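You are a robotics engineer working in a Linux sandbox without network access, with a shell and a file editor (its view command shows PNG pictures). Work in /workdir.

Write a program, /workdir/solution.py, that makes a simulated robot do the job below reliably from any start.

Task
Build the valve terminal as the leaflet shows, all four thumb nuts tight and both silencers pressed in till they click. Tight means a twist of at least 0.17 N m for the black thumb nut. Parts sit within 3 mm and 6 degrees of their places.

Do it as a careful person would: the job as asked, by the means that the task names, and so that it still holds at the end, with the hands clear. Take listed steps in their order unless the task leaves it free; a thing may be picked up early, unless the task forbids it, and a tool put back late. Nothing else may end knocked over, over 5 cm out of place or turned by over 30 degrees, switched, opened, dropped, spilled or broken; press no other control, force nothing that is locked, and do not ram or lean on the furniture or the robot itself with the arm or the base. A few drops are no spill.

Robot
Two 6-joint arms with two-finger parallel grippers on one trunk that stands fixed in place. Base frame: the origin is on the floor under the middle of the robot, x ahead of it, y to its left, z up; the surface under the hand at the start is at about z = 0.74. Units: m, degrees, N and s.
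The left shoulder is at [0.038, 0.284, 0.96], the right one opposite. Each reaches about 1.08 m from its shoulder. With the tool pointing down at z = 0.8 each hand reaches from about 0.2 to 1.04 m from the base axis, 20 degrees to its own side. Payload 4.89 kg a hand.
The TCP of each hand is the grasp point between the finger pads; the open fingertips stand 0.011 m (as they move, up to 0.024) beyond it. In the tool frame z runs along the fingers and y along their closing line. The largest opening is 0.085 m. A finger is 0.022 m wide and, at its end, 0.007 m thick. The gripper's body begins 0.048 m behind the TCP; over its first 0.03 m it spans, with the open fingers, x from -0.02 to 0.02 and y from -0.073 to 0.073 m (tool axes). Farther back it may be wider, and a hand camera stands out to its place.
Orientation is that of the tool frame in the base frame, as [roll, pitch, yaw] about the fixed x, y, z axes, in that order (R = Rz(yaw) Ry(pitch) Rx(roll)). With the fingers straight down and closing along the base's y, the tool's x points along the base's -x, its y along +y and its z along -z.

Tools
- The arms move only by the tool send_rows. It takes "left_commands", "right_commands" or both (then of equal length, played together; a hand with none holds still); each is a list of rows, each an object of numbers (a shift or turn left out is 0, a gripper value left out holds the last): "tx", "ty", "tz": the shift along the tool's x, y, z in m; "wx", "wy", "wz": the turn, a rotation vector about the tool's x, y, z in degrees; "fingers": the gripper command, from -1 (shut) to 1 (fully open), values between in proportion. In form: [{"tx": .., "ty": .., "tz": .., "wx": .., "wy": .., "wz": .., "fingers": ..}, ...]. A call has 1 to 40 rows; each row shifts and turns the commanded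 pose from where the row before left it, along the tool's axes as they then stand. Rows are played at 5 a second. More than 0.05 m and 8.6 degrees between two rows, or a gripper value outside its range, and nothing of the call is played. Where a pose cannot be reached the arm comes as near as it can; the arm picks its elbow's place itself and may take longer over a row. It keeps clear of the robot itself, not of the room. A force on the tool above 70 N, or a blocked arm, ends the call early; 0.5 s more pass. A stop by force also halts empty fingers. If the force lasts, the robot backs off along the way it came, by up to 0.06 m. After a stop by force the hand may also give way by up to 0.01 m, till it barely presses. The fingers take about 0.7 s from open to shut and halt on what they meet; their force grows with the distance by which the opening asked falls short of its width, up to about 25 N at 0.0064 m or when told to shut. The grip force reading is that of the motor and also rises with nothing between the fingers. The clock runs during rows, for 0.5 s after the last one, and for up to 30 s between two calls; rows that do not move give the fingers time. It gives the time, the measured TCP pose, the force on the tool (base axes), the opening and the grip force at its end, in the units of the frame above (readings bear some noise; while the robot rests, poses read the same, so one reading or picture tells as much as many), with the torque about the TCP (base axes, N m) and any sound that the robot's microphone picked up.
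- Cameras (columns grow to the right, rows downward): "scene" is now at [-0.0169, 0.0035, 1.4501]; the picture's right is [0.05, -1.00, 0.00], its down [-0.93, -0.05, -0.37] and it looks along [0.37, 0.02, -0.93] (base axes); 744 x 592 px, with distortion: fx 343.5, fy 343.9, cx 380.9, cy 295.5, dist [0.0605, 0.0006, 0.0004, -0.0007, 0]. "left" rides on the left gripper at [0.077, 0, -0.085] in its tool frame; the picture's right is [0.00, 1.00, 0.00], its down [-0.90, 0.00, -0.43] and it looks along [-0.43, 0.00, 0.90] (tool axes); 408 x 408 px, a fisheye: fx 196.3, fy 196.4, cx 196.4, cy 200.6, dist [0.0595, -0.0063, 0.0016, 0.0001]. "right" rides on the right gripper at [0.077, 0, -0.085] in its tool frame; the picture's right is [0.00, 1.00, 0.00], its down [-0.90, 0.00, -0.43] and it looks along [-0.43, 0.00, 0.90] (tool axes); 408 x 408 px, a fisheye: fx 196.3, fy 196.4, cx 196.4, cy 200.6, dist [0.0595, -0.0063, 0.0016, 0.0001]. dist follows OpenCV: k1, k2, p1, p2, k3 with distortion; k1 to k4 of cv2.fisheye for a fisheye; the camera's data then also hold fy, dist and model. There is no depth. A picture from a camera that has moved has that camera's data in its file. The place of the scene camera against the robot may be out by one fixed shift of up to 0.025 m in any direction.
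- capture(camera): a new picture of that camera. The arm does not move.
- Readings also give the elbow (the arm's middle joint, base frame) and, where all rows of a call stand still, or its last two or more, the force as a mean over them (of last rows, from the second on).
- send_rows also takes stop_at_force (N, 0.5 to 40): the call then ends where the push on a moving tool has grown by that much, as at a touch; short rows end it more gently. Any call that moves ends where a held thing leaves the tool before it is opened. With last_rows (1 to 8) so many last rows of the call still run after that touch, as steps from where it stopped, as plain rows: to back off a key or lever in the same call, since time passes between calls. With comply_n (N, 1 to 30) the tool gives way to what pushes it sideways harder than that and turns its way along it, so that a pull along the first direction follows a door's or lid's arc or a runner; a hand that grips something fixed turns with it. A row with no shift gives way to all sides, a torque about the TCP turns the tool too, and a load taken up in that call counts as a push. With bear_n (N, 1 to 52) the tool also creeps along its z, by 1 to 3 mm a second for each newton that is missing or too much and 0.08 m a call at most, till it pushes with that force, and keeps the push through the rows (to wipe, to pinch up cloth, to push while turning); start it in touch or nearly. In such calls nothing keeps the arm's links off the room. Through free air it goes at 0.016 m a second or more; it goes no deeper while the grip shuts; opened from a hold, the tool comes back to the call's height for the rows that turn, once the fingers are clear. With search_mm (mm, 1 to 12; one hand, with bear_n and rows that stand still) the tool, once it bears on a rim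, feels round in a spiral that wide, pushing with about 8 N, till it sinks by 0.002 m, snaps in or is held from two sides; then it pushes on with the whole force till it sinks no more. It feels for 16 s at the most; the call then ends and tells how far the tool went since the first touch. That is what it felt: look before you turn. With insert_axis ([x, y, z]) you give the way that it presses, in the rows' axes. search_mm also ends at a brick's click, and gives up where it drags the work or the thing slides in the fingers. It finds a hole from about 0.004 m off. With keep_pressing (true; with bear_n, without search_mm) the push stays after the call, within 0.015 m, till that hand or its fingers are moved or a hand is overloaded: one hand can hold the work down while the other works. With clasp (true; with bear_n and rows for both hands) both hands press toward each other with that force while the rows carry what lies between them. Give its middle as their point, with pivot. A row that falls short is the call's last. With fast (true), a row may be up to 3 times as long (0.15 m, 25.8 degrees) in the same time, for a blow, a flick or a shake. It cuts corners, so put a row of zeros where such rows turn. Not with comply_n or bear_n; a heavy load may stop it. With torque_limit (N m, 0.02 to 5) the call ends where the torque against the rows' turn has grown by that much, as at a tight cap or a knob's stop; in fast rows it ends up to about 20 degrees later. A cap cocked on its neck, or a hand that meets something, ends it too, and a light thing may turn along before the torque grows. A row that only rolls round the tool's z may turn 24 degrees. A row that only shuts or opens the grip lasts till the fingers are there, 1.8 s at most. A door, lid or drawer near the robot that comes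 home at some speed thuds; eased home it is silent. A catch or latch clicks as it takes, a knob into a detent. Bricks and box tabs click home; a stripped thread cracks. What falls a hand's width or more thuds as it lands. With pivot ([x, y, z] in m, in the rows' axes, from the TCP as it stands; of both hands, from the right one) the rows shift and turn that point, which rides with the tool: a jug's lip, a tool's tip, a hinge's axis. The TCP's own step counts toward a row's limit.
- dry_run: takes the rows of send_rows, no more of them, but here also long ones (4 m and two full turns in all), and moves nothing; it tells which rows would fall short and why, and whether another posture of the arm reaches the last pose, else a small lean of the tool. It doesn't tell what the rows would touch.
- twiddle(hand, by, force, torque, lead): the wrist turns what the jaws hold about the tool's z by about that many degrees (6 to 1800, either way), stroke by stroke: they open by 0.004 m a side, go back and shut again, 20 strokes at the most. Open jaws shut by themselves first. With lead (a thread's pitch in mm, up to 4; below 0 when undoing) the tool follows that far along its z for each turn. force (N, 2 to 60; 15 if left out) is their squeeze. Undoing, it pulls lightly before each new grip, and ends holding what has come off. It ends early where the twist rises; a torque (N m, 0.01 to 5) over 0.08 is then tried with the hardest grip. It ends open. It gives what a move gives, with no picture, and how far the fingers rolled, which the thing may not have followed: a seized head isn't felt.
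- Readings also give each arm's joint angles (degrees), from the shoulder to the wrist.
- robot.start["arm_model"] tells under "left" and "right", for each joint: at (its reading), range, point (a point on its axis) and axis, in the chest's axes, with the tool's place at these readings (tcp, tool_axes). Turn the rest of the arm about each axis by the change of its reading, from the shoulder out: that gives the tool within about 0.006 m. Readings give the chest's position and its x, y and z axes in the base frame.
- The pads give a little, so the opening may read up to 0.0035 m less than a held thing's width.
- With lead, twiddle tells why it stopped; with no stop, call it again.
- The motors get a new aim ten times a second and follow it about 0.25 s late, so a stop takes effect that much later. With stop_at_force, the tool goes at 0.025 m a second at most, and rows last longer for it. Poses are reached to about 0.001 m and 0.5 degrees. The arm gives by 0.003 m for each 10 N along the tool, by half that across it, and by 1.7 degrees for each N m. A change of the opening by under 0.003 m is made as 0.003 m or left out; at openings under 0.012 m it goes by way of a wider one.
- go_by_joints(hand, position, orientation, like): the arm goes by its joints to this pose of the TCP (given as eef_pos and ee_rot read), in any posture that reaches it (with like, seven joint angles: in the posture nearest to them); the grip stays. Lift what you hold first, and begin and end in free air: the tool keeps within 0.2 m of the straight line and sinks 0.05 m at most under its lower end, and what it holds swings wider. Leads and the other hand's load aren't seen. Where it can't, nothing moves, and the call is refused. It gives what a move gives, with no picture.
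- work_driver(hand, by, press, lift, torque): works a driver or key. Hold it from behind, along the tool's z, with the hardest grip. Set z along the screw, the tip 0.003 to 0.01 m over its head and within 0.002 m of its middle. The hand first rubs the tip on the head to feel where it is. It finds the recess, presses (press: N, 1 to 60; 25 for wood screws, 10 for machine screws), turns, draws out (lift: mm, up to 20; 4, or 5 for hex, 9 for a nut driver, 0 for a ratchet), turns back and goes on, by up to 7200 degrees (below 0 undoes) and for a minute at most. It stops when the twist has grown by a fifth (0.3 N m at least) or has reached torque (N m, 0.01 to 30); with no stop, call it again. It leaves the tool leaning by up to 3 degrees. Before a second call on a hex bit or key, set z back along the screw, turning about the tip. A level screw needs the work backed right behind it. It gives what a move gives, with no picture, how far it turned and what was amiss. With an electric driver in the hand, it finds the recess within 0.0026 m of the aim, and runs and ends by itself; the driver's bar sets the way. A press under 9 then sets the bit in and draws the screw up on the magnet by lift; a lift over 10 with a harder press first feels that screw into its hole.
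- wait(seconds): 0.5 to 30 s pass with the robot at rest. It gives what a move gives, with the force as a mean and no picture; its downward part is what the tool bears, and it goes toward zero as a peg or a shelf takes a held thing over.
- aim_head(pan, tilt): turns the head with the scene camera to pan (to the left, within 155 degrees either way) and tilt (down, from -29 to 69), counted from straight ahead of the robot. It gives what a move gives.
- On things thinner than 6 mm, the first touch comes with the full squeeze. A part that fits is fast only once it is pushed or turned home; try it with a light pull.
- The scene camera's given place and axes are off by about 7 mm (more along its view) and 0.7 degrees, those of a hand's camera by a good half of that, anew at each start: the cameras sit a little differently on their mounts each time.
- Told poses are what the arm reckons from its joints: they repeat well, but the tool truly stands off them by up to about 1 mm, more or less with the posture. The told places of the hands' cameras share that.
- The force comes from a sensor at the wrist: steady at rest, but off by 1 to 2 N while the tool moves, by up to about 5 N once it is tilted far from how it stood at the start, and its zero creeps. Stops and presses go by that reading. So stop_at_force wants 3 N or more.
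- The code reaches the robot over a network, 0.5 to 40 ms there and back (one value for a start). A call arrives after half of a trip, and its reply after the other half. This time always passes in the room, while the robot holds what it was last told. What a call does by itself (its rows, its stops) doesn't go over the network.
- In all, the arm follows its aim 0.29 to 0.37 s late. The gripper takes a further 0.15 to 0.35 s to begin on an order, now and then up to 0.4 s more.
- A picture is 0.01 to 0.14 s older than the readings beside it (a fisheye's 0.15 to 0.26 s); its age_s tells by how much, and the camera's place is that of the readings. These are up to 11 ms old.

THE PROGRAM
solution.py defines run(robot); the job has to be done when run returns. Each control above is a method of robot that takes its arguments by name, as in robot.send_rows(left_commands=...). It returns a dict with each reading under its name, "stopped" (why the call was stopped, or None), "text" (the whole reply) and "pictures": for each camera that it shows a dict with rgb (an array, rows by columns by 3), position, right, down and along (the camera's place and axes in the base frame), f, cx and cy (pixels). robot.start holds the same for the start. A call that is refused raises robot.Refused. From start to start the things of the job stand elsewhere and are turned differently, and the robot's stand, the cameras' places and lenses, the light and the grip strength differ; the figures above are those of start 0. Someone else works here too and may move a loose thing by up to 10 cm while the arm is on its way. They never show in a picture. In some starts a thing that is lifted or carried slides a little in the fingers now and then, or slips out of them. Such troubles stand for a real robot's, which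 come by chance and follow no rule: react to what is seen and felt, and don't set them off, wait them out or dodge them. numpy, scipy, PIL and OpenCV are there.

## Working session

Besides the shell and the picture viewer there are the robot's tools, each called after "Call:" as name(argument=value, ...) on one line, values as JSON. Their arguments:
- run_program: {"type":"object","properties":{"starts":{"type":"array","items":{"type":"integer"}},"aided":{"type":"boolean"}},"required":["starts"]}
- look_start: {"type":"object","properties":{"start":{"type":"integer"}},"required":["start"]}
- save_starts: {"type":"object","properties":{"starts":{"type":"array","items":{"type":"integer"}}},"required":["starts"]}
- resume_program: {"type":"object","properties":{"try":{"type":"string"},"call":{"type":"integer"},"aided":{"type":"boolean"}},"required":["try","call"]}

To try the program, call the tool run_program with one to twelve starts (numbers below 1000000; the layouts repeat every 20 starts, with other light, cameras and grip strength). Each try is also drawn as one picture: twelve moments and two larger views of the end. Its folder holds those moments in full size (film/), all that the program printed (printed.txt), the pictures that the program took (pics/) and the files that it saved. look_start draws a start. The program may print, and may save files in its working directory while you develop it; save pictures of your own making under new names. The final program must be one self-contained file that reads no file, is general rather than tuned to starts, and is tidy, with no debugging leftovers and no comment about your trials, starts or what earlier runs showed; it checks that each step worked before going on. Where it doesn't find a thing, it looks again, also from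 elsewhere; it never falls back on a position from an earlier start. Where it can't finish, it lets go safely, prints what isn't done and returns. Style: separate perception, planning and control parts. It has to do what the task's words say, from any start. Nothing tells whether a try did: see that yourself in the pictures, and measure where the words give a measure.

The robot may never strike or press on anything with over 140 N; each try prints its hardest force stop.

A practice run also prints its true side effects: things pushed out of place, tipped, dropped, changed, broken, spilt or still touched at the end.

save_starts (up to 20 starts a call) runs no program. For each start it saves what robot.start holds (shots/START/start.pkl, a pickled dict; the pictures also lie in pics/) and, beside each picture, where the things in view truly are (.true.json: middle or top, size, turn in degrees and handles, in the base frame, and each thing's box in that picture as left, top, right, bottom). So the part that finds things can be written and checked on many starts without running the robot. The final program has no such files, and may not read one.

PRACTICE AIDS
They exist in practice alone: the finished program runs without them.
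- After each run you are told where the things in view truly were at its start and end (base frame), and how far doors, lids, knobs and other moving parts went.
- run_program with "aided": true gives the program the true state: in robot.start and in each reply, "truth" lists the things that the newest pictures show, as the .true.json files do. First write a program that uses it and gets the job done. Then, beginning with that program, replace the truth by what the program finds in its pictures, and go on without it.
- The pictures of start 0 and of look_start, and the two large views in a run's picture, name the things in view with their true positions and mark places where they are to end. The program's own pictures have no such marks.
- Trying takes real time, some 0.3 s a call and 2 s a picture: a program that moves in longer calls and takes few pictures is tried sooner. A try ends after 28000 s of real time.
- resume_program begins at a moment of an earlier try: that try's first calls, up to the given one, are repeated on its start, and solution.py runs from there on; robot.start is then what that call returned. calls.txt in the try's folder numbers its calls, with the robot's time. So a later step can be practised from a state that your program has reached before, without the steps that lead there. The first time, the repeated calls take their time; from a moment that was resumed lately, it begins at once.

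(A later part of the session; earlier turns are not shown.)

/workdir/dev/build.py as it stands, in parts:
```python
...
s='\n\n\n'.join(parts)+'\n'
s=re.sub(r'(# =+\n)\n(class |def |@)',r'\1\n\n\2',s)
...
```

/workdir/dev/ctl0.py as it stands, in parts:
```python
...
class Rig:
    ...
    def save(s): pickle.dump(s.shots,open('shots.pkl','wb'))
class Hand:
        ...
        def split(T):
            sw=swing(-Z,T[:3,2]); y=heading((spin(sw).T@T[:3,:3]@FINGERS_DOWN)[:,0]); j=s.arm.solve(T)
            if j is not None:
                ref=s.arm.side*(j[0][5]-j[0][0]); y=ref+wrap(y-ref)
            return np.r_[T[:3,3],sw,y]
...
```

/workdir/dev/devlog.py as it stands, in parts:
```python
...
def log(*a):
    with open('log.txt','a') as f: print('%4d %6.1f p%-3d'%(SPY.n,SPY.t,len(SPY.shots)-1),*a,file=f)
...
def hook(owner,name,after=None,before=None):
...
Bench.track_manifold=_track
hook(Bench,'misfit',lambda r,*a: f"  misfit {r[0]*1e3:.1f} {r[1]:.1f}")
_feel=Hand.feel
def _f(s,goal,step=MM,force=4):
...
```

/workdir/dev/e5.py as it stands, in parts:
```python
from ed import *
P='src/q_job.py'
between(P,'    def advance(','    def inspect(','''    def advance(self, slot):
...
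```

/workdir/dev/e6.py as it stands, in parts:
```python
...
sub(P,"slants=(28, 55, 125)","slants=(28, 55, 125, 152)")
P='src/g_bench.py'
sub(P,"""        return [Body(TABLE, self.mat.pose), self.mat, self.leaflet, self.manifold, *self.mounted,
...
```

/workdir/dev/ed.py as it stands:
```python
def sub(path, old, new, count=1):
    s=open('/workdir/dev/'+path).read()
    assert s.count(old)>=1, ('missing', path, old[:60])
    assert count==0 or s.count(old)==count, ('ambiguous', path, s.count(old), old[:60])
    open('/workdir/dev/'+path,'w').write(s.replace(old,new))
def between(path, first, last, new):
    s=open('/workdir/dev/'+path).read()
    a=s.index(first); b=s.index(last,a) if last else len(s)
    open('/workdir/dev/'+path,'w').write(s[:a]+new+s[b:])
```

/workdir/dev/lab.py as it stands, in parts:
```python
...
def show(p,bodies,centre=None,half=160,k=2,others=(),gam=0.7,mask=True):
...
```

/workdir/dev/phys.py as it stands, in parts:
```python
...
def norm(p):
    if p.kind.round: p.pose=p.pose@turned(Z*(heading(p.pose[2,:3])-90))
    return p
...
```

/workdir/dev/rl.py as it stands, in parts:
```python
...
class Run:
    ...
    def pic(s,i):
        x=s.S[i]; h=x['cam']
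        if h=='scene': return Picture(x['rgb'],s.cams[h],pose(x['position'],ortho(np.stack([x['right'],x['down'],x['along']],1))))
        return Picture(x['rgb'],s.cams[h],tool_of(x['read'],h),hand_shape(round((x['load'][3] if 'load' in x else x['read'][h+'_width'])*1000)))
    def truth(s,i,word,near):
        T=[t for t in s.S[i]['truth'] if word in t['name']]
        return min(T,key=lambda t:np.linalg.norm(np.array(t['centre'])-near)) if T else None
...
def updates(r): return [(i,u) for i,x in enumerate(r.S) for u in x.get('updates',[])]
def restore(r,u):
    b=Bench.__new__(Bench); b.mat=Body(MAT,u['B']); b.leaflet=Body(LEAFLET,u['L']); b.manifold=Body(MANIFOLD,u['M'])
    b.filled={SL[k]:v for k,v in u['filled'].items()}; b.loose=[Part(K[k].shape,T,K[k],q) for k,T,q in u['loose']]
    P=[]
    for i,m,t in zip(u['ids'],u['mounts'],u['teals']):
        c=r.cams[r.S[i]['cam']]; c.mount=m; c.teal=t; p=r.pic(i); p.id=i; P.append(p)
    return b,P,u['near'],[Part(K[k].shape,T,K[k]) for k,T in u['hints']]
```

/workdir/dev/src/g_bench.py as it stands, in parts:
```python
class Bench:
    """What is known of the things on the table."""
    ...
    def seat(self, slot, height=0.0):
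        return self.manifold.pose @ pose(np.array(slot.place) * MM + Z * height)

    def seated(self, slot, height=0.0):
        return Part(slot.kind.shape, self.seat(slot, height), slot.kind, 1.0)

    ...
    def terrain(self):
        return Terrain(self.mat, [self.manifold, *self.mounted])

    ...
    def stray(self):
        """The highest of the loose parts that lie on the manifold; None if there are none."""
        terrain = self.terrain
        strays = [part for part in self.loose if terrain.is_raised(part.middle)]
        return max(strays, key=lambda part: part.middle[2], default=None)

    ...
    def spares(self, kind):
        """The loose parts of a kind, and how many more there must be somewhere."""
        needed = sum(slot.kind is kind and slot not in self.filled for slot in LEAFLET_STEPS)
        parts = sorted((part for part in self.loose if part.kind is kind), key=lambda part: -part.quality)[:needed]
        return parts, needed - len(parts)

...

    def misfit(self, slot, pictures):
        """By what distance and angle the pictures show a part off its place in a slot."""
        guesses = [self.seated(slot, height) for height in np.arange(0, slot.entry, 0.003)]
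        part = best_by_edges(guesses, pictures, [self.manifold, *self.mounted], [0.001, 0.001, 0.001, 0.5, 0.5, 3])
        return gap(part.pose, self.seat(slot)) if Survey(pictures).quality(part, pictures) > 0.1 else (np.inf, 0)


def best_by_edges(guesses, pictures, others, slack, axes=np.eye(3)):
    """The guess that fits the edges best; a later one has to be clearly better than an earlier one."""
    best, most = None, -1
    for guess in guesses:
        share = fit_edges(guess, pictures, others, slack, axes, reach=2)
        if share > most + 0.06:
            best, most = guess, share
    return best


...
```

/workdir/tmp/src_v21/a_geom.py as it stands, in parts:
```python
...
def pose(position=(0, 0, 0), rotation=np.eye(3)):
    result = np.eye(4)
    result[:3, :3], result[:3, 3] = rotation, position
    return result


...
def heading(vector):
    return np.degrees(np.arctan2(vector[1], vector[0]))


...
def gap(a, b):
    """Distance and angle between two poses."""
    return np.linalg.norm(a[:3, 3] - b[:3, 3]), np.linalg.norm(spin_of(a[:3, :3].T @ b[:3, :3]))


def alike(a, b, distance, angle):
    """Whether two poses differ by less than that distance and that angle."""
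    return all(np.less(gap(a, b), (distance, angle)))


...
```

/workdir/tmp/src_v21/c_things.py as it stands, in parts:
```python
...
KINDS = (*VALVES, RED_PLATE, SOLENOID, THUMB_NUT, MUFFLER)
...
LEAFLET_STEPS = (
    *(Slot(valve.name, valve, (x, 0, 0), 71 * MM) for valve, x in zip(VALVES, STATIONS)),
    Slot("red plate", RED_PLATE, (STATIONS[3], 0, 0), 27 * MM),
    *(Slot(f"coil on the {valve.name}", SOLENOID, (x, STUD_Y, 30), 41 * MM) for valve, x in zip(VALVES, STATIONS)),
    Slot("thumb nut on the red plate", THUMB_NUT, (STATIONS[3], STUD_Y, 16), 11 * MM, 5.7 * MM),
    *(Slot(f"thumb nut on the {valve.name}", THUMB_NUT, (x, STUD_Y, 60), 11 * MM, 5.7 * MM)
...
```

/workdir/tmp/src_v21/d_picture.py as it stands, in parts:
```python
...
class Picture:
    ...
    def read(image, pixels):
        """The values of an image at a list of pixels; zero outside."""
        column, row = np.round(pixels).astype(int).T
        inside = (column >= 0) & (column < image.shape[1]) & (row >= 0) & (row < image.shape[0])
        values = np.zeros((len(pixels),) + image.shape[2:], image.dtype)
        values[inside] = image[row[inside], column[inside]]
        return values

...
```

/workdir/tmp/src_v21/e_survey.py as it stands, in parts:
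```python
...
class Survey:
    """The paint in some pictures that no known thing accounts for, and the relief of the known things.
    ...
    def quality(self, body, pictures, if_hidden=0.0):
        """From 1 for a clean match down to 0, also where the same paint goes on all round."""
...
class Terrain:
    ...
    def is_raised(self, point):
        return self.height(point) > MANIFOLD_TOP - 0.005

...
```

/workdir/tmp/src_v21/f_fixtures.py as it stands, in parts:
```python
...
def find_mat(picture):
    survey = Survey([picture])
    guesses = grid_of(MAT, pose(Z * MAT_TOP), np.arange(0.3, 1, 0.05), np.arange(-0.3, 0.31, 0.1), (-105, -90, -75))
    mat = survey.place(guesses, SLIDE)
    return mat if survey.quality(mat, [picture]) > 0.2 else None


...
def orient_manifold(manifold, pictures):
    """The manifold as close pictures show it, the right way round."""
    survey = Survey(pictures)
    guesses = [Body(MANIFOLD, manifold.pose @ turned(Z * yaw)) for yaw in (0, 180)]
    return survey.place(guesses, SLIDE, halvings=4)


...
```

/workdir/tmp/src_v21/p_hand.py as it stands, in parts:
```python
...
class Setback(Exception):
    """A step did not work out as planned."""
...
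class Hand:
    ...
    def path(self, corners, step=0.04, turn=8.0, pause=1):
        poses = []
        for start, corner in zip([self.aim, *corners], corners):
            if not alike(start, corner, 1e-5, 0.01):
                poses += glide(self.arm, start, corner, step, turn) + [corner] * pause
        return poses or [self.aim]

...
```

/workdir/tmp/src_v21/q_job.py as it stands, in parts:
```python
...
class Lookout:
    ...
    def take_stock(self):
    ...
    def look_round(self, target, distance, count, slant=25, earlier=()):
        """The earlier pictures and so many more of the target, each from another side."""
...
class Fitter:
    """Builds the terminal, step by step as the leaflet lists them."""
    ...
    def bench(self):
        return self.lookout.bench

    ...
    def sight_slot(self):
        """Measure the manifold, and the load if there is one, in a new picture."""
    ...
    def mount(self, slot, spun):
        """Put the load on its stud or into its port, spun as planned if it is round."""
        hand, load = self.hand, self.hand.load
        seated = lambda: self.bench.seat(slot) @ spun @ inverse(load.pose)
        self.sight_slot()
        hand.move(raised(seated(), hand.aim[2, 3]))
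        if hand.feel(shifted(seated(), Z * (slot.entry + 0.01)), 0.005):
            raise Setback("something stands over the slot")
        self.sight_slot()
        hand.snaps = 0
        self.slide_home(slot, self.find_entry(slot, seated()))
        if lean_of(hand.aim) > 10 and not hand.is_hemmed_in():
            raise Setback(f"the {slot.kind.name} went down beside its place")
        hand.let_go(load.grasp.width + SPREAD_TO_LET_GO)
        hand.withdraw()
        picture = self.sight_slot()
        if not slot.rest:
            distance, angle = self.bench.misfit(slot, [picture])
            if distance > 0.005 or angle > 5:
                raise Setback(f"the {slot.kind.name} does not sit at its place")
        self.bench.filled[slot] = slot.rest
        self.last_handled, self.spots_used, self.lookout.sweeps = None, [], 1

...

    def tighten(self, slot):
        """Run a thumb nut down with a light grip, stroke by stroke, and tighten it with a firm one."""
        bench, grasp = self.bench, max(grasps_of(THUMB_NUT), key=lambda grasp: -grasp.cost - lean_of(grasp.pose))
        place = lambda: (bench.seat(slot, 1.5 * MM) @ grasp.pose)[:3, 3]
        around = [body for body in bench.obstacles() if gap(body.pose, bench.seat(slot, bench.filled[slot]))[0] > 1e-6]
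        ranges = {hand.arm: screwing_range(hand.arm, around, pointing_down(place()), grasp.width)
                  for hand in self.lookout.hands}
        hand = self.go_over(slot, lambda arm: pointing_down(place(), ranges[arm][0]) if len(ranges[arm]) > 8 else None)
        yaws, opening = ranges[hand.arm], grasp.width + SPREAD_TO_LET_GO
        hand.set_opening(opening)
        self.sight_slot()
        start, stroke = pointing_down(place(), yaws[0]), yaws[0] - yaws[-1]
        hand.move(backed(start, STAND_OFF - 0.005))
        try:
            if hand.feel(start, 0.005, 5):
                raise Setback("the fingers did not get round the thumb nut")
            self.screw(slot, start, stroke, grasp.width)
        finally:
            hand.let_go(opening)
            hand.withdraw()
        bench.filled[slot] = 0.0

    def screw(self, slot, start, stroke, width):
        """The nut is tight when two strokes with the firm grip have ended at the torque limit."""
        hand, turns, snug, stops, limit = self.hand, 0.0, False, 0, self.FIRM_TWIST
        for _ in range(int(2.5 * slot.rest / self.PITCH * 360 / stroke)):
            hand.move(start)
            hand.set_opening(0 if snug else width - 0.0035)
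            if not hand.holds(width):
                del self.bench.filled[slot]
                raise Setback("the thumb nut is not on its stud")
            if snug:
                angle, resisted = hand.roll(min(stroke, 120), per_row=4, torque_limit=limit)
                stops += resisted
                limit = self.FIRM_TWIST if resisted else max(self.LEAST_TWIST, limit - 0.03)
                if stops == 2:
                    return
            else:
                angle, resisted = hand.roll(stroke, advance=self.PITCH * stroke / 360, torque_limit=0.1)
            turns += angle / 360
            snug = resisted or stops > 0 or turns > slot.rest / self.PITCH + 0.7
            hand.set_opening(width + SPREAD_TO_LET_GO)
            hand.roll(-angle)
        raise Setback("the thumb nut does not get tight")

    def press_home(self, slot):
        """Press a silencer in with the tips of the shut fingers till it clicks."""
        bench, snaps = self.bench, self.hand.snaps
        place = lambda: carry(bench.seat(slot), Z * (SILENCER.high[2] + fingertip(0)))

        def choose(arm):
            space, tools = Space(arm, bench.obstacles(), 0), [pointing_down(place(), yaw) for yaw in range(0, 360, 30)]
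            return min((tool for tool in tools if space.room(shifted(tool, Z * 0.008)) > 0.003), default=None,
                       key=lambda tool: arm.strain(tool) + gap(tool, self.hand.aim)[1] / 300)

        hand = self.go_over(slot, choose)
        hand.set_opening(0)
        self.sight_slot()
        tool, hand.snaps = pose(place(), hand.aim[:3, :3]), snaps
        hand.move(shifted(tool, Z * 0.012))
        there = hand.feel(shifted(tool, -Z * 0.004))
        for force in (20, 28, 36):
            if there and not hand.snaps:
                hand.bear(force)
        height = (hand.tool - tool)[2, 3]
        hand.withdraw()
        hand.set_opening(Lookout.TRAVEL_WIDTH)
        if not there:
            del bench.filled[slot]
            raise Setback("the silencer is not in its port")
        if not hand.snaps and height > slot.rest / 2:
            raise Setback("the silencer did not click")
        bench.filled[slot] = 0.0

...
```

View /workdir/tmp/a.png

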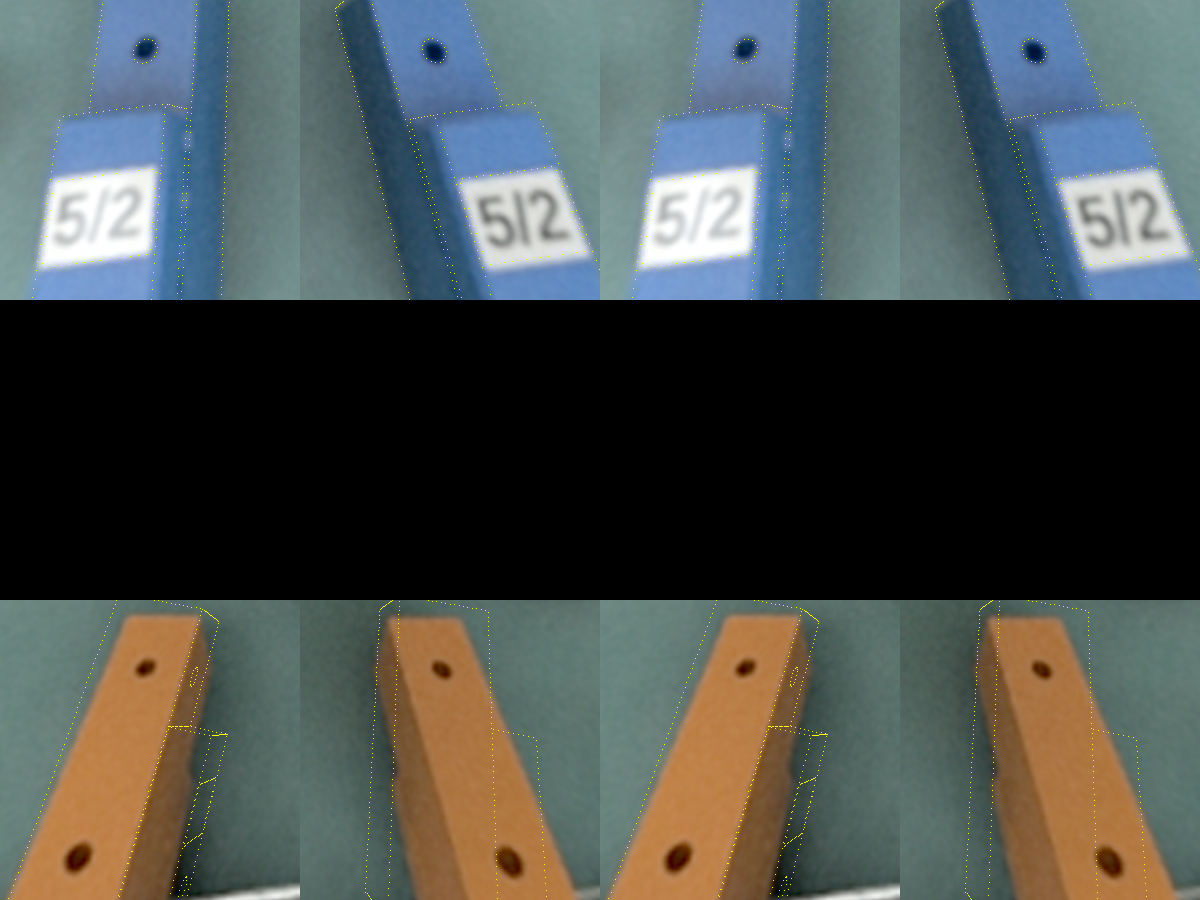

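```bash
cd /workdir/dev; pkill -f ev1.py; grep -ho "heard: [a-z, ]*" ../runs/02*/log.txt | sort | uniq -c; cat > /tmp/e.py <<'EOF'
exec(open('ed.py').read())
f='src/g_bench.py'
sub(f,'''        strays = [part for part in self.loose if terrain.is_raised(part.middle)]
''','''        strays = [part for kind in KINDS for part in self.spares(kind)[0] if terrain.is_raised(part.middle)]
''')
between(f,'    def misfit(self','\n\ndef best_by_edges','''    def is_seated(self, slot, pictures):
        """Whether the pictures show a part at its place in a slot."""
        guesses = [self.seated(slot, height) for height in np.arange(0, slot.entry, 0.003)]
        part = best_by_edges(guesses, pictures, [self.manifold, *self.mounted], [0.001, 0.001, 0.001, 0.5, 0.5, 3])
        return alike(part.pose, self.seat(slot), 0.005, 5) and Survey(pictures).quality(part, pictures) > 0.1
''')
f='src/q_job.py'
sub(f,'''        picture = self.sight_slot()
        if not slot.rest:
            distance, angle = self.bench.misfit(slot, [picture])
            if distance > 0.005 or angle > 5:
                raise Setback(f"the {slot.kind.name} does not sit at its place")
''','''        picture = self.sight_slot()
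        if not slot.rest and not self.bench.is_seated(slot, [picture]):
            pictures = self.lookout.look_round(self.bench.seated(slot).middle, 0.2, 2, 38, [picture])
            if not self.bench.is_seated(slot, pictures):
                raise Setback(f"the {slot.kind.name} does not sit at its place")
''')
sub(f,'''                del self.bench.filled[slot]
                raise Setback("the thumb nut is not on its stud")
''','''                raise self.lost(slot)
''')
sub(f,'''            del bench.filled[slot]
            raise Setback("the silencer is not in its port")
''','''            raise self.lost(slot)
''')
sub(f,'''    def tighten(self, slot):''','''    def lost(self, slot):
        """Count a slot as empty again, so that its part is looked for round it. Gives the setback."""
        self.last_handled = self.bench.seated(slot, self.bench.filled.pop(slot)).middle
        return Setback(f"the {slot.kind.name} is not where it was put")

    def tighten(self, slot):''')
sub('devlog.py','''hook(Bench,'misfit',lambda r,*a: f"  misfit {r[0]*1e3:.1f} {r[1]:.1f}")
''','''_be=best_by_edges
def best_by_edges(*a,**k):
    SPY.best=_be(*a,**k); return SPY.best
hook(Bench,'is_seated',lambda r,b,s,P: "  misfit %.1f %.1f %s"%(gap(SPY.best.pose,b.seat(s))[0]*1e3,gap(SPY.best.pose,b.seat(s))[1],r))
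''')
EOF
python /tmp/e.py; cat > stock.py <<'EOF'

# ---- development harness: takes stock only
def _stock(s):
    s.lookout.take_stock(); b=s.bench; T={}
    for x in SPY.shots:
        for t in x['truth'] or []: T[t['name'],tuple(np.round(t['centre'],2))]=t
    word=lambda k:k.name if 'valve' in k.name else k.name.split()[-1]; bad=[]; Q=collections.defaultdict(list)
    for t in T.values():
        k=[k for k in KINDS if word(k) in t['name']]
        if not k: continue
        m=[p for p in b.loose if p.kind is k[0] and np.linalg.norm(p.middle-t['centre'])<0.015]
        if not m: bad.append(('MISS',t['name'],t['centre'],t['tilt']))
        else: Q[k[0].name[:3]].append(m[0].quality)
    bad+=[('PHANTOM',p.kind.name,np.round(p.middle,3).tolist(),round(float(p.quality),2)) for p in b.loose if not any(word(p.kind) in t['name'] and np.linalg.norm(p.middle-t['centre'])<0.015 for t in T.values())]
    log('STOCK',len(b.loose),' '.join(f'{k} {min(v):.2f}' for k,v in sorted(Q.items())),bad)
Fitter.build=_stock
Fitter.finish=lambda s: None
EOF
python build.py devlog.py stock.py; cat > /tmp/v.py <<'EOF'
import sys; sys.path.insert(0,'/workdir/dev')
exec(open('rl.py').read())
for name,ids in (('026_start44',(42,43,44)),('026_start46',(50,51,52))):
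    r=Run(name); u=updates(r)[0][1]; b,_,_,_=restore(r,u); b.manifold.pose=r.S[ids[0]]['M']; b.filled={s:0 for s in LEAFLET_STEPS[:2]}
    P=[r.pic(i) for i in ids]; print(b.is_seated(LEAFLET_STEPS[2],P[:1]),b.is_seated(LEAFLET_STEPS[2],P))
EOF
OMP_NUM_THREADS=1 python /tmp/v.py
```

```text
     60 heard: snap
     11 heard: thud
2269 lines
False True
False True
```

Call:
run_program(starts=[101,102,103,105,107,108,110,111,114,116], aided=true)

```text
start 101: the program ran to its end; ended at 148 s after 113 calls; force stops 0; side effects: none; picture: runs/027_start101/film.png
truly, at the start (base frame, m): valve manifold middle [0.52, 0.049, 0.806], turned 96.0 degrees; blue valve middle [0.656, 0.231, 0.774], turned 141.0 degrees; solenoid coil middle [0.522, 0.401, 0.767], turned -25.0 degrees; green valve middle [0.671, -0.032, 0.774], turned 60.0 degrees; solenoid coil middle [0.615, 0.39, 0.767], turned -120.0 degrees; orange valve middle [0.63, 0.479, 0.772], turned -10.0 degrees; solenoid coil middle [0.396, 0.191, 0.767], turned 28.0 degrees; red blanking plate middle [0.664, -0.321, 0.76], turned -12.0 degrees; black thumb nut middle [0.559, -0.26, 0.759], turned -105.0 degrees; black thumb nut middle [0.396, -0.032, 0.759], turned -149.0 degrees; black thumb nut middle [0.59, -0.192, 0.759], turned -157.0 degrees; black thumb nut middle [0.438, -0.258, 0.759], turned 144.0 degrees; white silencer middle [0.465, -0.201, 0.779], turned 4.0 degrees; white silencer middle [0.687, 0.046, 0.779], turned -78.0 degrees; valve terminal leaflet middle [0.83, 0.185, 0.873], turned -91.0 degrees; valve terminal board middle [0.542, 0.063, 0.755], turned -88.0 degrees
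truly, at the end (base frame, m): valve manifold middle [0.52, 0.049, 0.806], turned 96.0 degrees; blue valve middle [0.656, 0.231, 0.774], turned 141.0 degrees; solenoid coil middle [0.522, 0.401, 0.767], turned -25.0 degrees; green valve middle [0.671, -0.032, 0.774], turned 60.0 degrees; solenoid coil middle [0.615, 0.39, 0.767], turned -120.0 degrees; orange valve middle [0.63, 0.479, 0.772], turned -10.0 degrees; solenoid coil middle [0.396, 0.191, 0.767], turned 28.0 degrees; red blanking plate middle [0.664, -0.321, 0.76], turned -12.0 degrees; black thumb nut middle [0.559, -0.26, 0.759], turned -105.0 degrees; black thumb nut middle [0.396, -0.032, 0.759], turned -149.0 degrees; black thumb nut middle [0.59, -0.192, 0.759], turned -157.0 degrees; black thumb nut middle [0.438, -0.258, 0.759], turned 144.0 degrees; white silencer middle [0.465, -0.201, 0.779], turned 4.0 degrees; white silencer middle [0.687, 0.046, 0.779], turned -78.0 degrees; valve terminal leaflet middle [0.83, 0.185, 0.873], turned -91.0 degrees; valve terminal board middle [0.542, 0.063, 0.755], turned -88.0 degrees

start 102: the program ran to its end; ended at 137 s after 102 calls; force stops 0; side effects: none; picture: runs/027_start102/film.png
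truly, at the start (base frame, m): valve manifold middle [0.437, -0.139, 0.806], turned -89.0 degrees; blue valve middle [0.451, 0.136, 0.774], turned -84.0 degrees; solenoid coil middle [0.242, -0.149, 0.767], turned -135.0 degrees; green valve middle [0.333, 0.192, 0.774], turned -87.0 degrees; solenoid coil middle [0.242, 0.152, 0.767], turned -39.0 degrees; orange valve middle [0.472, 0.243, 0.774], turned -22.0 degrees; solenoid coil middle [0.54, 0.186, 0.767], turned -97.0 degrees; red blanking plate middle [0.416, -0.371, 0.76], turned -46.0 degrees; black thumb nut middle [0.244, -0.068, 0.759], turned -5.0 degrees; black thumb nut middle [0.311, -0.167, 0.759], turned 163.0 degrees; black thumb nut middle [0.539, -0.281, 0.759], turned 76.0 degrees; black thumb nut middle [0.259, -0.239, 0.759], turned 80.0 degrees; white silencer middle [0.53, -0.157, 0.779], turned -50.0 degrees; white silencer middle [0.488, -0.546, 0.767], turned -143.0 degrees; valve terminal leaflet middle [0.672, -0.185, 0.873], turned -91.0 degrees
truly, at the end (base frame, m): valve manifold middle [0.437, -0.139, 0.806], turned -89.0 degrees; blue valve middle [0.451, 0.136, 0.774], turned -84.0 degrees; solenoid coil middle [0.242, -0.149, 0.767], turned -135.0 degrees; green valve middle [0.333, 0.192, 0.774], turned -87.0 degrees; solenoid coil middle [0.242, 0.152, 0.767], turned -39.0 degrees; orange valve middle [0.472, 0.243, 0.774], turned -22.0 degrees; solenoid coil middle [0.54, 0.186, 0.767], turned -97.0 degrees; red blanking plate middle [0.416, -0.371, 0.76], turned -46.0 degrees; black thumb nut middle [0.244, -0.068, 0.759], turned -5.0 degrees; black thumb nut middle [0.311, -0.167, 0.759], turned 163.0 degrees; black thumb nut middle [0.539, -0.281, 0.759], turned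 76.0 degrees; black thumb nut middle [0.259, -0.239, 0.759], turned 80.0 degrees; white silencer middle [0.53, -0.157, 0.779], turned -50.0 degrees; white silencer middle [0.488, -0.546, 0.767], turned -143.0 degrees; valve terminal leaflet middle [0.672, -0.185, 0.873], turned -91.0 degrees; valve terminal board middle [0.387, -0.141, 0.755], turned -89.0 degrees

start 103: the program ran to its end; ended at 144 s after 111 calls; force stops 0; side effects: none; picture: runs/027_start103/film.png
truly, at the start (base frame, m): valve manifold middle [0.583, 0.08, 0.806], turned -90.0 degrees; blue valve middle [0.634, 0.297, 0.774], turned 95.0 degrees; solenoid coil middle [0.592, 0.347, 0.767], turned 80.0 degrees; green valve middle [0.409, 0.226, 0.774], turned -141.0 degrees; solenoid coil middle [0.487, 0.235, 0.767], turned -177.0 degrees; orange valve middle [0.461, 0.31, 0.774], turned -100.0 degrees; solenoid coil middle [0.435, 0.117, 0.767], turned 107.0 degrees; red blanking plate middle [0.393, -0.116, 0.76], turned -26.0 degrees; black thumb nut middle [0.451, -0.33, 0.752], turned 111.0 degrees; black thumb nut middle [0.632, -0.279, 0.759], turned 34.0 degrees; black thumb nut middle [0.544, -0.132, 0.759], turned 15.0 degrees; black thumb nut middle [0.487, 0.019, 0.759], turned 36.0 degrees; white silencer middle [0.688, -0.165, 0.779], turned -88.0 degrees; white silencer middle [0.406, -0.015, 0.779], turned 77.0 degrees; valve terminal board middle [0.533, 0.08, 0.755], turned -90.0 degrees; valve terminal leaflet middle [0.864, 0.011, 0.873], turned -83.0 degrees
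truly, at the end (base frame, m): valve manifold middle [0.583, 0.08, 0.806], turned -90.0 degrees; blue valve middle [0.634, 0.297, 0.774], turned 95.0 degrees; solenoid coil middle [0.592, 0.347, 0.767], turned 80.0 degrees; green valve middle [0.409, 0.226, 0.774], turned -141.0 degrees; solenoid coil middle [0.487, 0.235, 0.767], turned -177.0 degrees; orange valve middle [0.461, 0.31, 0.774], turned -100.0 degrees; solenoid coil middle [0.435, 0.117, 0.767], turned 107.0 degrees; red blanking plate middle [0.393, -0.116, 0.76], turned -26.0 degrees; black thumb nut middle [0.451, -0.33, 0.752], turned 111.0 degrees; black thumb nut middle [0.632, -0.279, 0.759], turned 34.0 degrees; black thumb nut middle [0.544, -0.132, 0.759], turned 15.0 degrees; black thumb nut middle [0.487, 0.019, 0.759], turned 36.0 degrees; white silencer middle [0.688, -0.165, 0.779], turned -88.0 degrees; white silencer middle [0.406, -0.015, 0.779], turned 77.0 degrees; valve terminal leaflet middle [0.864, 0.011, 0.873], turned -83.0 degrees; valve terminal board middle [0.533, 0.08, 0.755], turned -90.0 degrees

start 105: the program ran to its end; ended at 137 s after 102 calls; force stops 0; side effects: none; picture: runs/027_start105/film.png
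truly, at the start (base frame, m): valve manifold middle [0.433, -0.02, 0.806], turned -90.0 degrees; blue valve middle [0.532, 0.296, 0.774], turned -2.0 degrees; solenoid coil middle [0.251, 0.268, 0.767], turned 50.0 degrees; green valve middle [0.402, 0.236, 0.774], turned -25.0 degrees; solenoid coil middle [0.286, 0.111, 0.767], turned -18.0 degrees; orange valve middle [0.308, 0.358, 0.774], turned -99.0 degrees; solenoid coil middle [0.391, 0.394, 0.763], turned -172.0 degrees; red blanking plate middle [0.264, -0.238, 0.76], turned -136.0 degrees; black thumb nut middle [0.277, -0.367, 0.759], turned -152.0 degrees; black thumb nut middle [0.49, -0.218, 0.759], turned -17.0 degrees; black thumb nut middle [0.556, -0.362, 0.75], turned 121.0 degrees; black thumb nut middle [0.328, -0.15, 0.759], turned 0.0 degrees; white silencer middle [0.279, -0.104, 0.779], turned -164.0 degrees; white silencer middle [0.524, -0.309, 0.779], turned 52.0 degrees; valve terminal leaflet middle [0.686, -0.097, 0.873], turned -92.0 degrees
truly, at the end (base frame, m): valve manifold middle [0.433, -0.02, 0.806], turned -90.0 degrees; blue valve middle [0.532, 0.296, 0.774], turned -2.0 degrees; solenoid coil middle [0.251, 0.268, 0.767], turned 50.0 degrees; green valve middle [0.402, 0.236, 0.774], turned -25.0 degrees; solenoid coil middle [0.286, 0.111, 0.767], turned -18.0 degrees; orange valve middle [0.308, 0.358, 0.774], turned -99.0 degrees; solenoid coil middle [0.391, 0.394, 0.763], turned -172.0 degrees; red blanking plate middle [0.264, -0.238, 0.76], turned -136.0 degrees; black thumb nut middle [0.277, -0.367, 0.759], turned -152.0 degrees; black thumb nut middle [0.49, -0.218, 0.759], turned -17.0 degrees; black thumb nut middle [0.556, -0.362, 0.75], turned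 121.0 degrees; black thumb nut middle [0.328, -0.15, 0.759], turned 0.0 degrees; white silencer middle [0.279, -0.104, 0.779], turned -164.0 degrees; white silencer middle [0.524, -0.309, 0.779], turned 52.0 degrees; valve terminal leaflet middle [0.686, -0.097, 0.873], turned -92.0 degrees; valve terminal board middle [0.383, -0.02, 0.755], turned -90.0 degrees

start 107: the program ran to its end; ended at 148 s after 115 calls; force stops 0; side effects: none; picture: runs/027_start107/film.png
truly, at the start (base frame, m): valve manifold middle [0.439, -0.016, 0.806], turned 20.0 degrees; blue valve middle [0.428, 0.213, 0.774], turned -5.0 degrees; solenoid coil middle [0.333, 0.193, 0.767], turned -101.0 degrees; green valve middle [0.583, 0.158, 0.774], turned -128.0 degrees; solenoid coil middle [0.451, 0.355, 0.767], turned 135.0 degrees; orange valve middle [0.356, 0.334, 0.774], turned 91.0 degrees; solenoid coil middle [0.495, 0.177, 0.767], turned 22.0 degrees; red blanking plate middle [0.463, -0.403, 0.76], turned 116.0 degrees; black thumb nut middle [0.525, -0.188, 0.759], turned -21.0 degrees; black thumb nut middle [0.468, -0.294, 0.759], turned -67.0 degrees; black thumb nut middle [0.32, -0.308, 0.759], turned -132.0 degrees; black thumb nut middle [0.315, -0.411, 0.759], turned -130.0 degrees; white silencer middle [0.505, -0.326, 0.779], turned -94.0 degrees; white silencer middle [0.323, -0.209, 0.779], turned 98.0 degrees; valve terminal board middle [0.451, -0.037, 0.755], turned -93.0 degrees; valve terminal leaflet middle [0.791, -0.084, 0.873], turned -100.0 degrees
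truly, at the end (base frame, m): valve manifold middle [0.439, -0.016, 0.806], turned 20.0 degrees; blue valve middle [0.428, 0.213, 0.774], turned -5.0 degrees; solenoid coil middle [0.333, 0.193, 0.767], turned -101.0 degrees; green valve middle [0.583, 0.158, 0.774], turned -128.0 degrees; solenoid coil middle [0.451, 0.355, 0.767], turned 135.0 degrees; orange valve middle [0.356, 0.334, 0.774], turned 91.0 degrees; solenoid coil middle [0.495, 0.177, 0.767], turned 22.0 degrees; red blanking plate middle [0.463, -0.403, 0.76], turned 116.0 degrees; black thumb nut middle [0.525, -0.188, 0.759], turned -21.0 degrees; black thumb nut middle [0.468, -0.294, 0.759], turned -67.0 degrees; black thumb nut middle [0.32, -0.308, 0.759], turned -132.0 degrees; black thumb nut middle [0.315, -0.411, 0.759], turned -130.0 degrees; white silencer middle [0.505, -0.326, 0.779], turned -94.0 degrees; white silencer middle [0.323, -0.209, 0.779], turned 98.0 degrees; valve terminal leaflet middle [0.791, -0.084, 0.873], turned -100.0 degrees; valve terminal board middle [0.451, -0.037, 0.755], turned -93.0 degrees

start 108: the program ran to its end; ended at 142 s after 110 calls; force stops 0; side effects: none; picture: runs/027_start108/film.png
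truly, at the start (base frame, m): valve manifold middle [0.512, 0.051, 0.806], turned 174.0 degrees; blue valve middle [0.431, 0.41, 0.774], turned -9.0 degrees; solenoid coil middle [0.588, 0.406, 0.767], turned -86.0 degrees; green valve middle [0.626, 0.277, 0.774], turned 101.0 degrees; solenoid coil middle [0.635, 0.329, 0.767], turned 96.0 degrees; orange valve middle [0.352, 0.404, 0.774], turned -172.0 degrees; solenoid coil middle [0.4, 0.187, 0.767], turned -34.0 degrees; red blanking plate middle [0.385, -0.073, 0.76], turned -86.0 degrees; black thumb nut middle [0.642, -0.076, 0.759], turned 159.0 degrees; black thumb nut middle [0.605, -0.17, 0.759], turned -6.0 degrees; black thumb nut middle [0.604, -0.319, 0.759], turned 105.0 degrees; black thumb nut middle [0.589, -0.241, 0.759], turned 90.0 degrees; white silencer middle [0.408, -0.318, 0.779], turned -48.0 degrees; white silencer middle [0.363, -0.165, 0.779], turned 6.0 degrees; valve terminal leaflet middle [0.817, -0.075, 0.873], turned -97.0 degrees; valve terminal board middle [0.483, 0.011, 0.755], turned -89.0 degrees
truly, at the end (base frame, m): valve manifold middle [0.512, 0.051, 0.806], turned 174.0 degrees; blue valve middle [0.431, 0.41, 0.774], turned -9.0 degrees; solenoid coil middle [0.588, 0.406, 0.767], turned -86.0 degrees; green valve middle [0.626, 0.277, 0.774], turned 101.0 degrees; solenoid coil middle [0.635, 0.329, 0.767], turned 96.0 degrees; orange valve middle [0.352, 0.404, 0.774], turned -172.0 degrees; solenoid coil middle [0.4, 0.187, 0.767], turned -34.0 degrees; red blanking plate middle [0.385, -0.073, 0.76], turned -86.0 degrees; black thumb nut middle [0.642, -0.076, 0.759], turned 159.0 degrees; black thumb nut middle [0.605, -0.17, 0.759], turned -6.0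 degrees; black thumb nut middle [0.604, -0.319, 0.759], turned 105.0 degrees; black thumb nut middle [0.589, -0.241, 0.759], turned 90.0 degrees; white silencer middle [0.408, -0.318, 0.779], turned -48.0 degrees; white silencer middle [0.363, -0.165, 0.779], turned 6.0 degrees; valve terminal leaflet middle [0.817, -0.075, 0.873], turned -97.0 degrees; valve terminal board middle [0.483, 0.011, 0.755], turned -89.0 degrees

start 110: the program ran to its end; ended at 153 s after 111 calls; force stops 0; side effects: none; picture: runs/027_start110/film.png
truly, at the start (base frame, m): valve manifold middle [0.736, -0.053, 0.806], turned -89.0 degrees; blue valve middle [0.601, 0.074, 0.774], turned -129.0 degrees; solenoid coil middle [0.658, 0.313, 0.767], turned 68.0 degrees; green valve middle [0.752, 0.157, 0.774], turned -93.0 degrees; solenoid coil middle [0.827, 0.114, 0.767], turned 3.0 degrees; orange valve middle [0.759, 0.311, 0.774], turned -148.0 degrees; solenoid coil middle [0.572, 0.339, 0.767], turned -167.0 degrees; red blanking plate middle [0.828, -0.443, 0.76], turned 102.0 degrees; black thumb nut middle [0.535, -0.252, 0.759], turned 136.0 degrees; black thumb nut middle [0.842, -0.357, 0.759], turned -16.0 degrees; black thumb nut middle [0.556, -0.161, 0.759], turned 153.0 degrees; black thumb nut middle [0.785, -0.316, 0.759], turned 68.0 degrees; white silencer middle [0.613, -0.068, 0.779], turned -153.0 degrees; white silencer middle [0.855, -0.183, 0.767], turned 37.0 degrees; valve terminal board middle [0.686, -0.054, 0.755], turned -89.0 degrees; yellow light sensor middle [0.644, 0.618, 0.749], turned -15.0 degrees
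truly, at the end (base frame, m): valve manifold middle [0.736, -0.053, 0.806], turned -89.0 degrees; blue valve middle [0.607, -0.015, 0.774], turned -134.0 degrees; solenoid coil middle [0.658, 0.313, 0.767], turned 68.0 degrees; green valve middle [0.752, 0.157, 0.774], turned -93.0 degrees; solenoid coil middle [0.827, 0.114, 0.767], turned 3.0 degrees; orange valve middle [0.759, 0.311, 0.774], turned -148.0 degrees; solenoid coil middle [0.572, 0.339, 0.767], turned -167.0 degrees; red blanking plate middle [0.828, -0.443, 0.76], turned 102.0 degrees; black thumb nut middle [0.535, -0.252, 0.759], turned 136.0 degrees; black thumb nut middle [0.842, -0.357, 0.759], turned -16.0 degrees; black thumb nut middle [0.556, -0.161, 0.759], turned 153.0 degrees; black thumb nut middle [0.785, -0.316, 0.759], turned 68.0 degrees; white silencer middle [0.613, -0.068, 0.779], turned -153.0 degrees; white silencer middle [0.855, -0.183, 0.767], turned 37.0 degrees; valve terminal leaflet middle [1.02, -0.069, 0.873], turned -84.0 degrees; valve terminal board middle [0.686, -0.054, 0.755], turned -89.0 degrees

start 111: the program ran to its end; ended at 139 s after 106 calls; force stops 0; side effects: none; picture: runs/027_start111/film.png
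truly, at the start (base frame, m): valve manifold middle [0.662, 0.078, 0.806], turned 84.0 degrees; blue valve middle [0.58, 0.333, 0.774], turned -22.0 degrees; solenoid coil middle [0.553, 0.141, 0.767], turned -174.0 degrees; green valve middle [0.466, 0.278, 0.774], turned 74.0 degrees; solenoid coil middle [0.642, 0.501, 0.767], turned 71.0 degrees; orange valve middle [0.723, 0.435, 0.774], turned 86.0 degrees; solenoid coil middle [0.467, 0.129, 0.767], turned 3.0 degrees; red blanking plate middle [0.559, -0.267, 0.76], turned -36.0 degrees; black thumb nut middle [0.704, -0.131, 0.759], turned -25.0 degrees; black thumb nut middle [0.756, -0.254, 0.752], turned -90.0 degrees; black thumb nut middle [0.727, -0.195, 0.759], turned -66.0 degrees; black thumb nut middle [0.442, -0.226, 0.759], turned 163.0 degrees; white silencer middle [0.459, -0.115, 0.779], turned -28.0 degrees; white silencer middle [0.583, -0.131, 0.779], turned -112.0 degrees; valve terminal board middle [0.586, 0.105, 0.755], turned -90.0 degrees
truly, at the end (base frame, m): valve manifold middle [0.662, 0.078, 0.806], turned 84.0 degrees; blue valve middle [0.58, 0.333, 0.774], turned -22.0 degrees; solenoid coil middle [0.553, 0.141, 0.767], turned -174.0 degrees; green valve middle [0.466, 0.278, 0.774], turned 74.0 degrees; solenoid coil middle [0.642, 0.501, 0.767], turned 71.0 degrees; orange valve middle [0.723, 0.435, 0.774], turned 86.0 degrees; solenoid coil middle [0.467, 0.129, 0.767], turned 3.0 degrees; red blanking plate middle [0.559, -0.267, 0.76], turned -36.0 degrees; black thumb nut middle [0.704, -0.131, 0.759], turned -25.0 degrees; black thumb nut middle [0.756, -0.254, 0.752], turned -90.0 degrees; black thumb nut middle [0.727, -0.195, 0.759], turned -66.0 degrees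; black thumb nut middle [0.442, -0.226, 0.759], turned 163.0 degrees; white silencer middle [0.459, -0.115, 0.779], turned -28.0 degrees; white silencer middle [0.583, -0.131, 0.779], turned -112.0 degrees; valve terminal leaflet middle [0.936, 0.199, 0.873], turned -89.0 degrees; valve terminal board middle [0.586, 0.105, 0.755], turned -90.0 degrees

start 114: the program ran to its end; ended at 170 s after 129 calls; force stops 0; side effects: none; picture: runs/027_start114/film.png
truly, at the start (base frame, m): valve manifold middle [0.475, -0.092, 0.806], turned 176.0 degrees; blue valve middle [0.581, 0.41, 0.753], turned -86.0 degrees; solenoid coil middle [0.316, 0.203, 0.767], turned 36.0 degrees; green valve middle [0.553, 0.139, 0.774], turned 91.0 degrees; solenoid coil middle [0.345, 0.069, 0.767], turned -24.0 degrees; orange valve middle [0.565, 0.081, 0.774], turned 70.0 degrees; solenoid coil middle [0.374, 0.136, 0.767], turned 54.0 degrees; red blanking plate middle [0.445, 0.037, 0.76], turned 77.0 degrees; black thumb nut middle [0.511, -0.427, 0.759], turned 133.0 degrees; black thumb nut middle [0.327, -0.329, 0.759], turned 109.0 degrees; black thumb nut middle [0.565, -0.27, 0.759], turned 111.0 degrees; black thumb nut middle [0.523, -0.332, 0.759], turned 174.0 degrees; white silencer middle [0.503, -0.231, 0.779], turned 70.0 degrees; white silencer middle [0.581, -0.423, 0.779], turned 161.0 degrees; valve terminal leaflet middle [0.785, -0.014, 0.873], turned -91.0 degrees; valve terminal board middle [0.46, -0.035, 0.755], turned -90.0 degrees
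truly, at the end (base frame, m): valve manifold middle [0.475, -0.092, 0.806], turned 176.0 degrees; blue valve middle [0.581, 0.41, 0.753], turned -86.0 degrees; solenoid coil middle [0.316, 0.203, 0.767], turned 36.0 degrees; green valve middle [0.553, 0.139, 0.774], turned 91.0 degrees; solenoid coil middle [0.345, 0.069, 0.767], turned -24.0 degrees; orange valve middle [0.565, 0.082, 0.774], turned 70.0 degrees; solenoid coil middle [0.374, 0.136, 0.767], turned 54.0 degrees; red blanking plate middle [0.445, 0.038, 0.76], turned 77.0 degrees; black thumb nut middle [0.511, -0.427, 0.759], turned 133.0 degrees; black thumb nut middle [0.327, -0.329, 0.759], turned 109.0 degrees; black thumb nut middle [0.565, -0.269, 0.759], turned 111.0 degrees; black thumb nut middle [0.523, -0.332, 0.759], turned 174.0 degrees; white silencer middle [0.503, -0.231, 0.779], turned 70.0 degrees; white silencer middle [0.581, -0.423, 0.779], turned 161.0 degrees; valve terminal leaflet middle [0.785, -0.014, 0.873], turned -91.0 degrees; valve terminal board middle [0.46, -0.035, 0.755], turned -90.0 degrees

start 116: the program ran to its end; ended at 151 s after 114 calls; force stops 0; side effects: none; picture: runs/027_start116/film.png
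truly, at the start (base frame, m): valve manifold middle [0.708, 0.023, 0.806], turned 89.0 degrees; blue valve middle [0.598, 0.472, 0.774], turned -149.0 degrees; solenoid coil middle [0.512, 0.439, 0.767], turned 14.0 degrees; green valve middle [0.687, 0.261, 0.774], turned -83.0 degrees; solenoid coil middle [0.707, 0.426, 0.767], turned -161.0 degrees; orange valve middle [0.555, 0.226, 0.774], turned -80.0 degrees; solenoid coil middle [0.64, 0.353, 0.767], turned 90.0 degrees; red blanking plate middle [0.533, 0.135, 0.76], turned -113.0 degrees; black thumb nut middle [0.496, -0.141, 0.759], turned -80.0 degrees; black thumb nut middle [0.7, -0.285, 0.759], turned 90.0 degrees; black thumb nut middle [0.564, -0.303, 0.759], turned -77.0 degrees; black thumb nut middle [0.595, -0.194, 0.759], turned -52.0 degrees; white silencer middle [0.492, -0.056, 0.779], turned 107.0 degrees; white silencer middle [0.705, -0.177, 0.779], turned -44.0 degrees; valve terminal board middle [0.649, 0.087, 0.755], turned -89.0 degrees
truly, at the end (base frame, m): valve manifold middle [0.708, 0.023, 0.806], turned 89.0 degrees; blue valve middle [0.598, 0.472, 0.774], turned -149.0 degrees; solenoid coil middle [0.512, 0.439, 0.767], turned 14.0 degrees; green valve middle [0.687, 0.261, 0.774], turned -83.0 degrees; solenoid coil middle [0.707, 0.426, 0.767], turned -161.0 degrees; orange valve middle [0.555, 0.226, 0.774], turned -80.0 degrees; solenoid coil middle [0.64, 0.353, 0.767], turned 90.0 degrees; red blanking plate middle [0.533, 0.135, 0.76], turned -113.0 degrees; black thumb nut middle [0.496, -0.141, 0.759], turned -80.0 degrees; black thumb nut middle [0.7, -0.285, 0.759], turned 90.0 degrees; black thumb nut middle [0.564, -0.303, 0.759], turned -77.0 degrees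; black thumb nut middle [0.595, -0.194, 0.759], turned -52.0 degrees; white silencer middle [0.492, -0.056, 0.779], turned 107.0 degrees; white silencer middle [0.705, -0.177, 0.779], turned -44.0 degrees; valve terminal leaflet middle [0.972, 0.159, 0.873], turned -88.0 degrees; valve terminal board middle [0.649, 0.087, 0.755], turned -89.0 degrees
```

```bash
cd /workdir/runs; for d in 027*; do echo "$d $(grep -o 'share [0-9.]*' $d/log.txt | tr '\n' ' ') $(grep -h 'STOCK\|SETBACK\|CRASH' $d/log.txt | cut -c17-300)"; done
```

```text
027_start101 share 0.60 share 0.67   STOCK 13 blu 0.80 coi 0.77 gre 0.80 ora 0.74 red 0.85 sil 0.84 thu 0.62 []
027_start102 share 0.56 share 0.62   STOCK 13 blu 0.85 coi 0.54 gre 0.84 ora 0.75 red 0.89 sil 0.72 thu 0.39 []
027_start103 share 0.65 share 0.65   STOCK 13 blu 0.86 coi 0.67 gre 0.74 ora 0.77 red 0.87 sil 0.77 thu 0.40 []
027_start105 share 0.65 share 0.61   STOCK 13 blu 0.73 coi 0.62 gre 0.84 ora 0.78 red 0.87 sil 0.89 thu 0.45 []
027_start107 share 0.71 share 0.63   STOCK 13 blu 0.83 coi 0.68 gre 0.87 ora 0.80 red 0.88 sil 0.87 thu 0.67 []
027_start108 share 0.60 share 0.66   STOCK 13 blu 0.71 coi 0.51 gre 0.85 ora 0.78 red 0.88 sil 0.87 thu 0.65 []
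027_start110 share 0.67 share 0.64   STOCK 13 blu 0.77 coi 0.66 gre 0.87 ora 0.76 red 0.89 sil 0.60 thu 0.64 [('MISS', 'blue valve', [0.601, 0.074, 0.774], 0)]
027_start111 share 0.55 share 0.62   STOCK 13 blu 0.84 coi 0.74 gre 0.83 ora 0.80 red 0.91 sil 0.87 thu 0.49 []
027_start114 share 0.29 share 0.58 share 0.65   STOCK 13 blu 0.77 coi 0.64 gre 0.82 ora 0.64 red 0.88 sil 0.77 thu 0.68 []
027_start116 share 0.56 share 0.60   STOCK 13 blu 0.70 coi 0.68 gre 0.83 ora 0.70 red 0.84 sil 0.44 thu 0.54 []
```

```bash
cd /workdir/dev; head -6 ../runs/027_start114/log.txt | cut -c1-200; grep -l "share 0.[0-3]" ../runs/02*/log.txt | xargs grep -h -c "share 0.[0-3]" | wc -l; cat > z9.py <<'EOF'
exec(open('rl.py').read())
from PIL import Image
r=Run(sys.argv[1]); p=r.pic(0); mat=find_mat(p); b=Bench(p,mat); t=r.truth(0,'manifold',0*Z); print(t['centre'],t['yaw'],b.manifold.middle,heading(b.manifold.pose[:3,0]))
q=r.pic(1); m=orient_manifold(b.manifold,[q]); print(m.middle,heading(m.pose[:3,0]))
Image.fromarray(np.hstack([show(p,[b.manifold,b.mat,b.leaflet],half=160,k=2,mask=False),show(q,[m],half=213.4,k=1.5,mask=False)[:640]])).save('../tmp/a.png')
EOF
sed -i 's/half=213.4,k=1.5/half=160,k=2/' z9.py; OMP_NUM_THREADS=1 python z9.py 027_start114
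```

```text
  30   45.4 p5   calibrate 5 share 0.29 mount [-1.  -2.4  8.5] [-0.1   0.15 -0.03] [err [-0.4  1.2 -0.1] yaw 179.8 tilt 0.0/0]
  50   75.5 p10  calibrate 5 share 0.58 mount [-0.2 -2.7  8.8] [-0.12  0.02 -0.14] [err [-0.2  0.8 -0.1] yaw -0.2 tilt 0.0/0]
  50   75.5 p10  furniture mat [ 0.46  -0.034] -90.0 leaflet [ 0.786 -0.012] -90.5
  77  113.7 p15  calibrate 5 share 0.65 mount [2.6 3.2 2.1] [ 0.04 -0.29  0.06] [err [-0.1  0.3 -0.1] yaw -0.6 tilt 0.0/0]
  77  113.7 p15  furniture mat [ 0.46  -0.033] -90.0 leaflet [ 0.789 -0.016] -91.0
  77  113.7 p15  sweep 0
2
[0.475, -0.092, 0.806] 176.0 [ 0.47  -0.097  0.806] -4.500000000000002
[ 0.444 -0.089  0.806] -5.500000000000002
```

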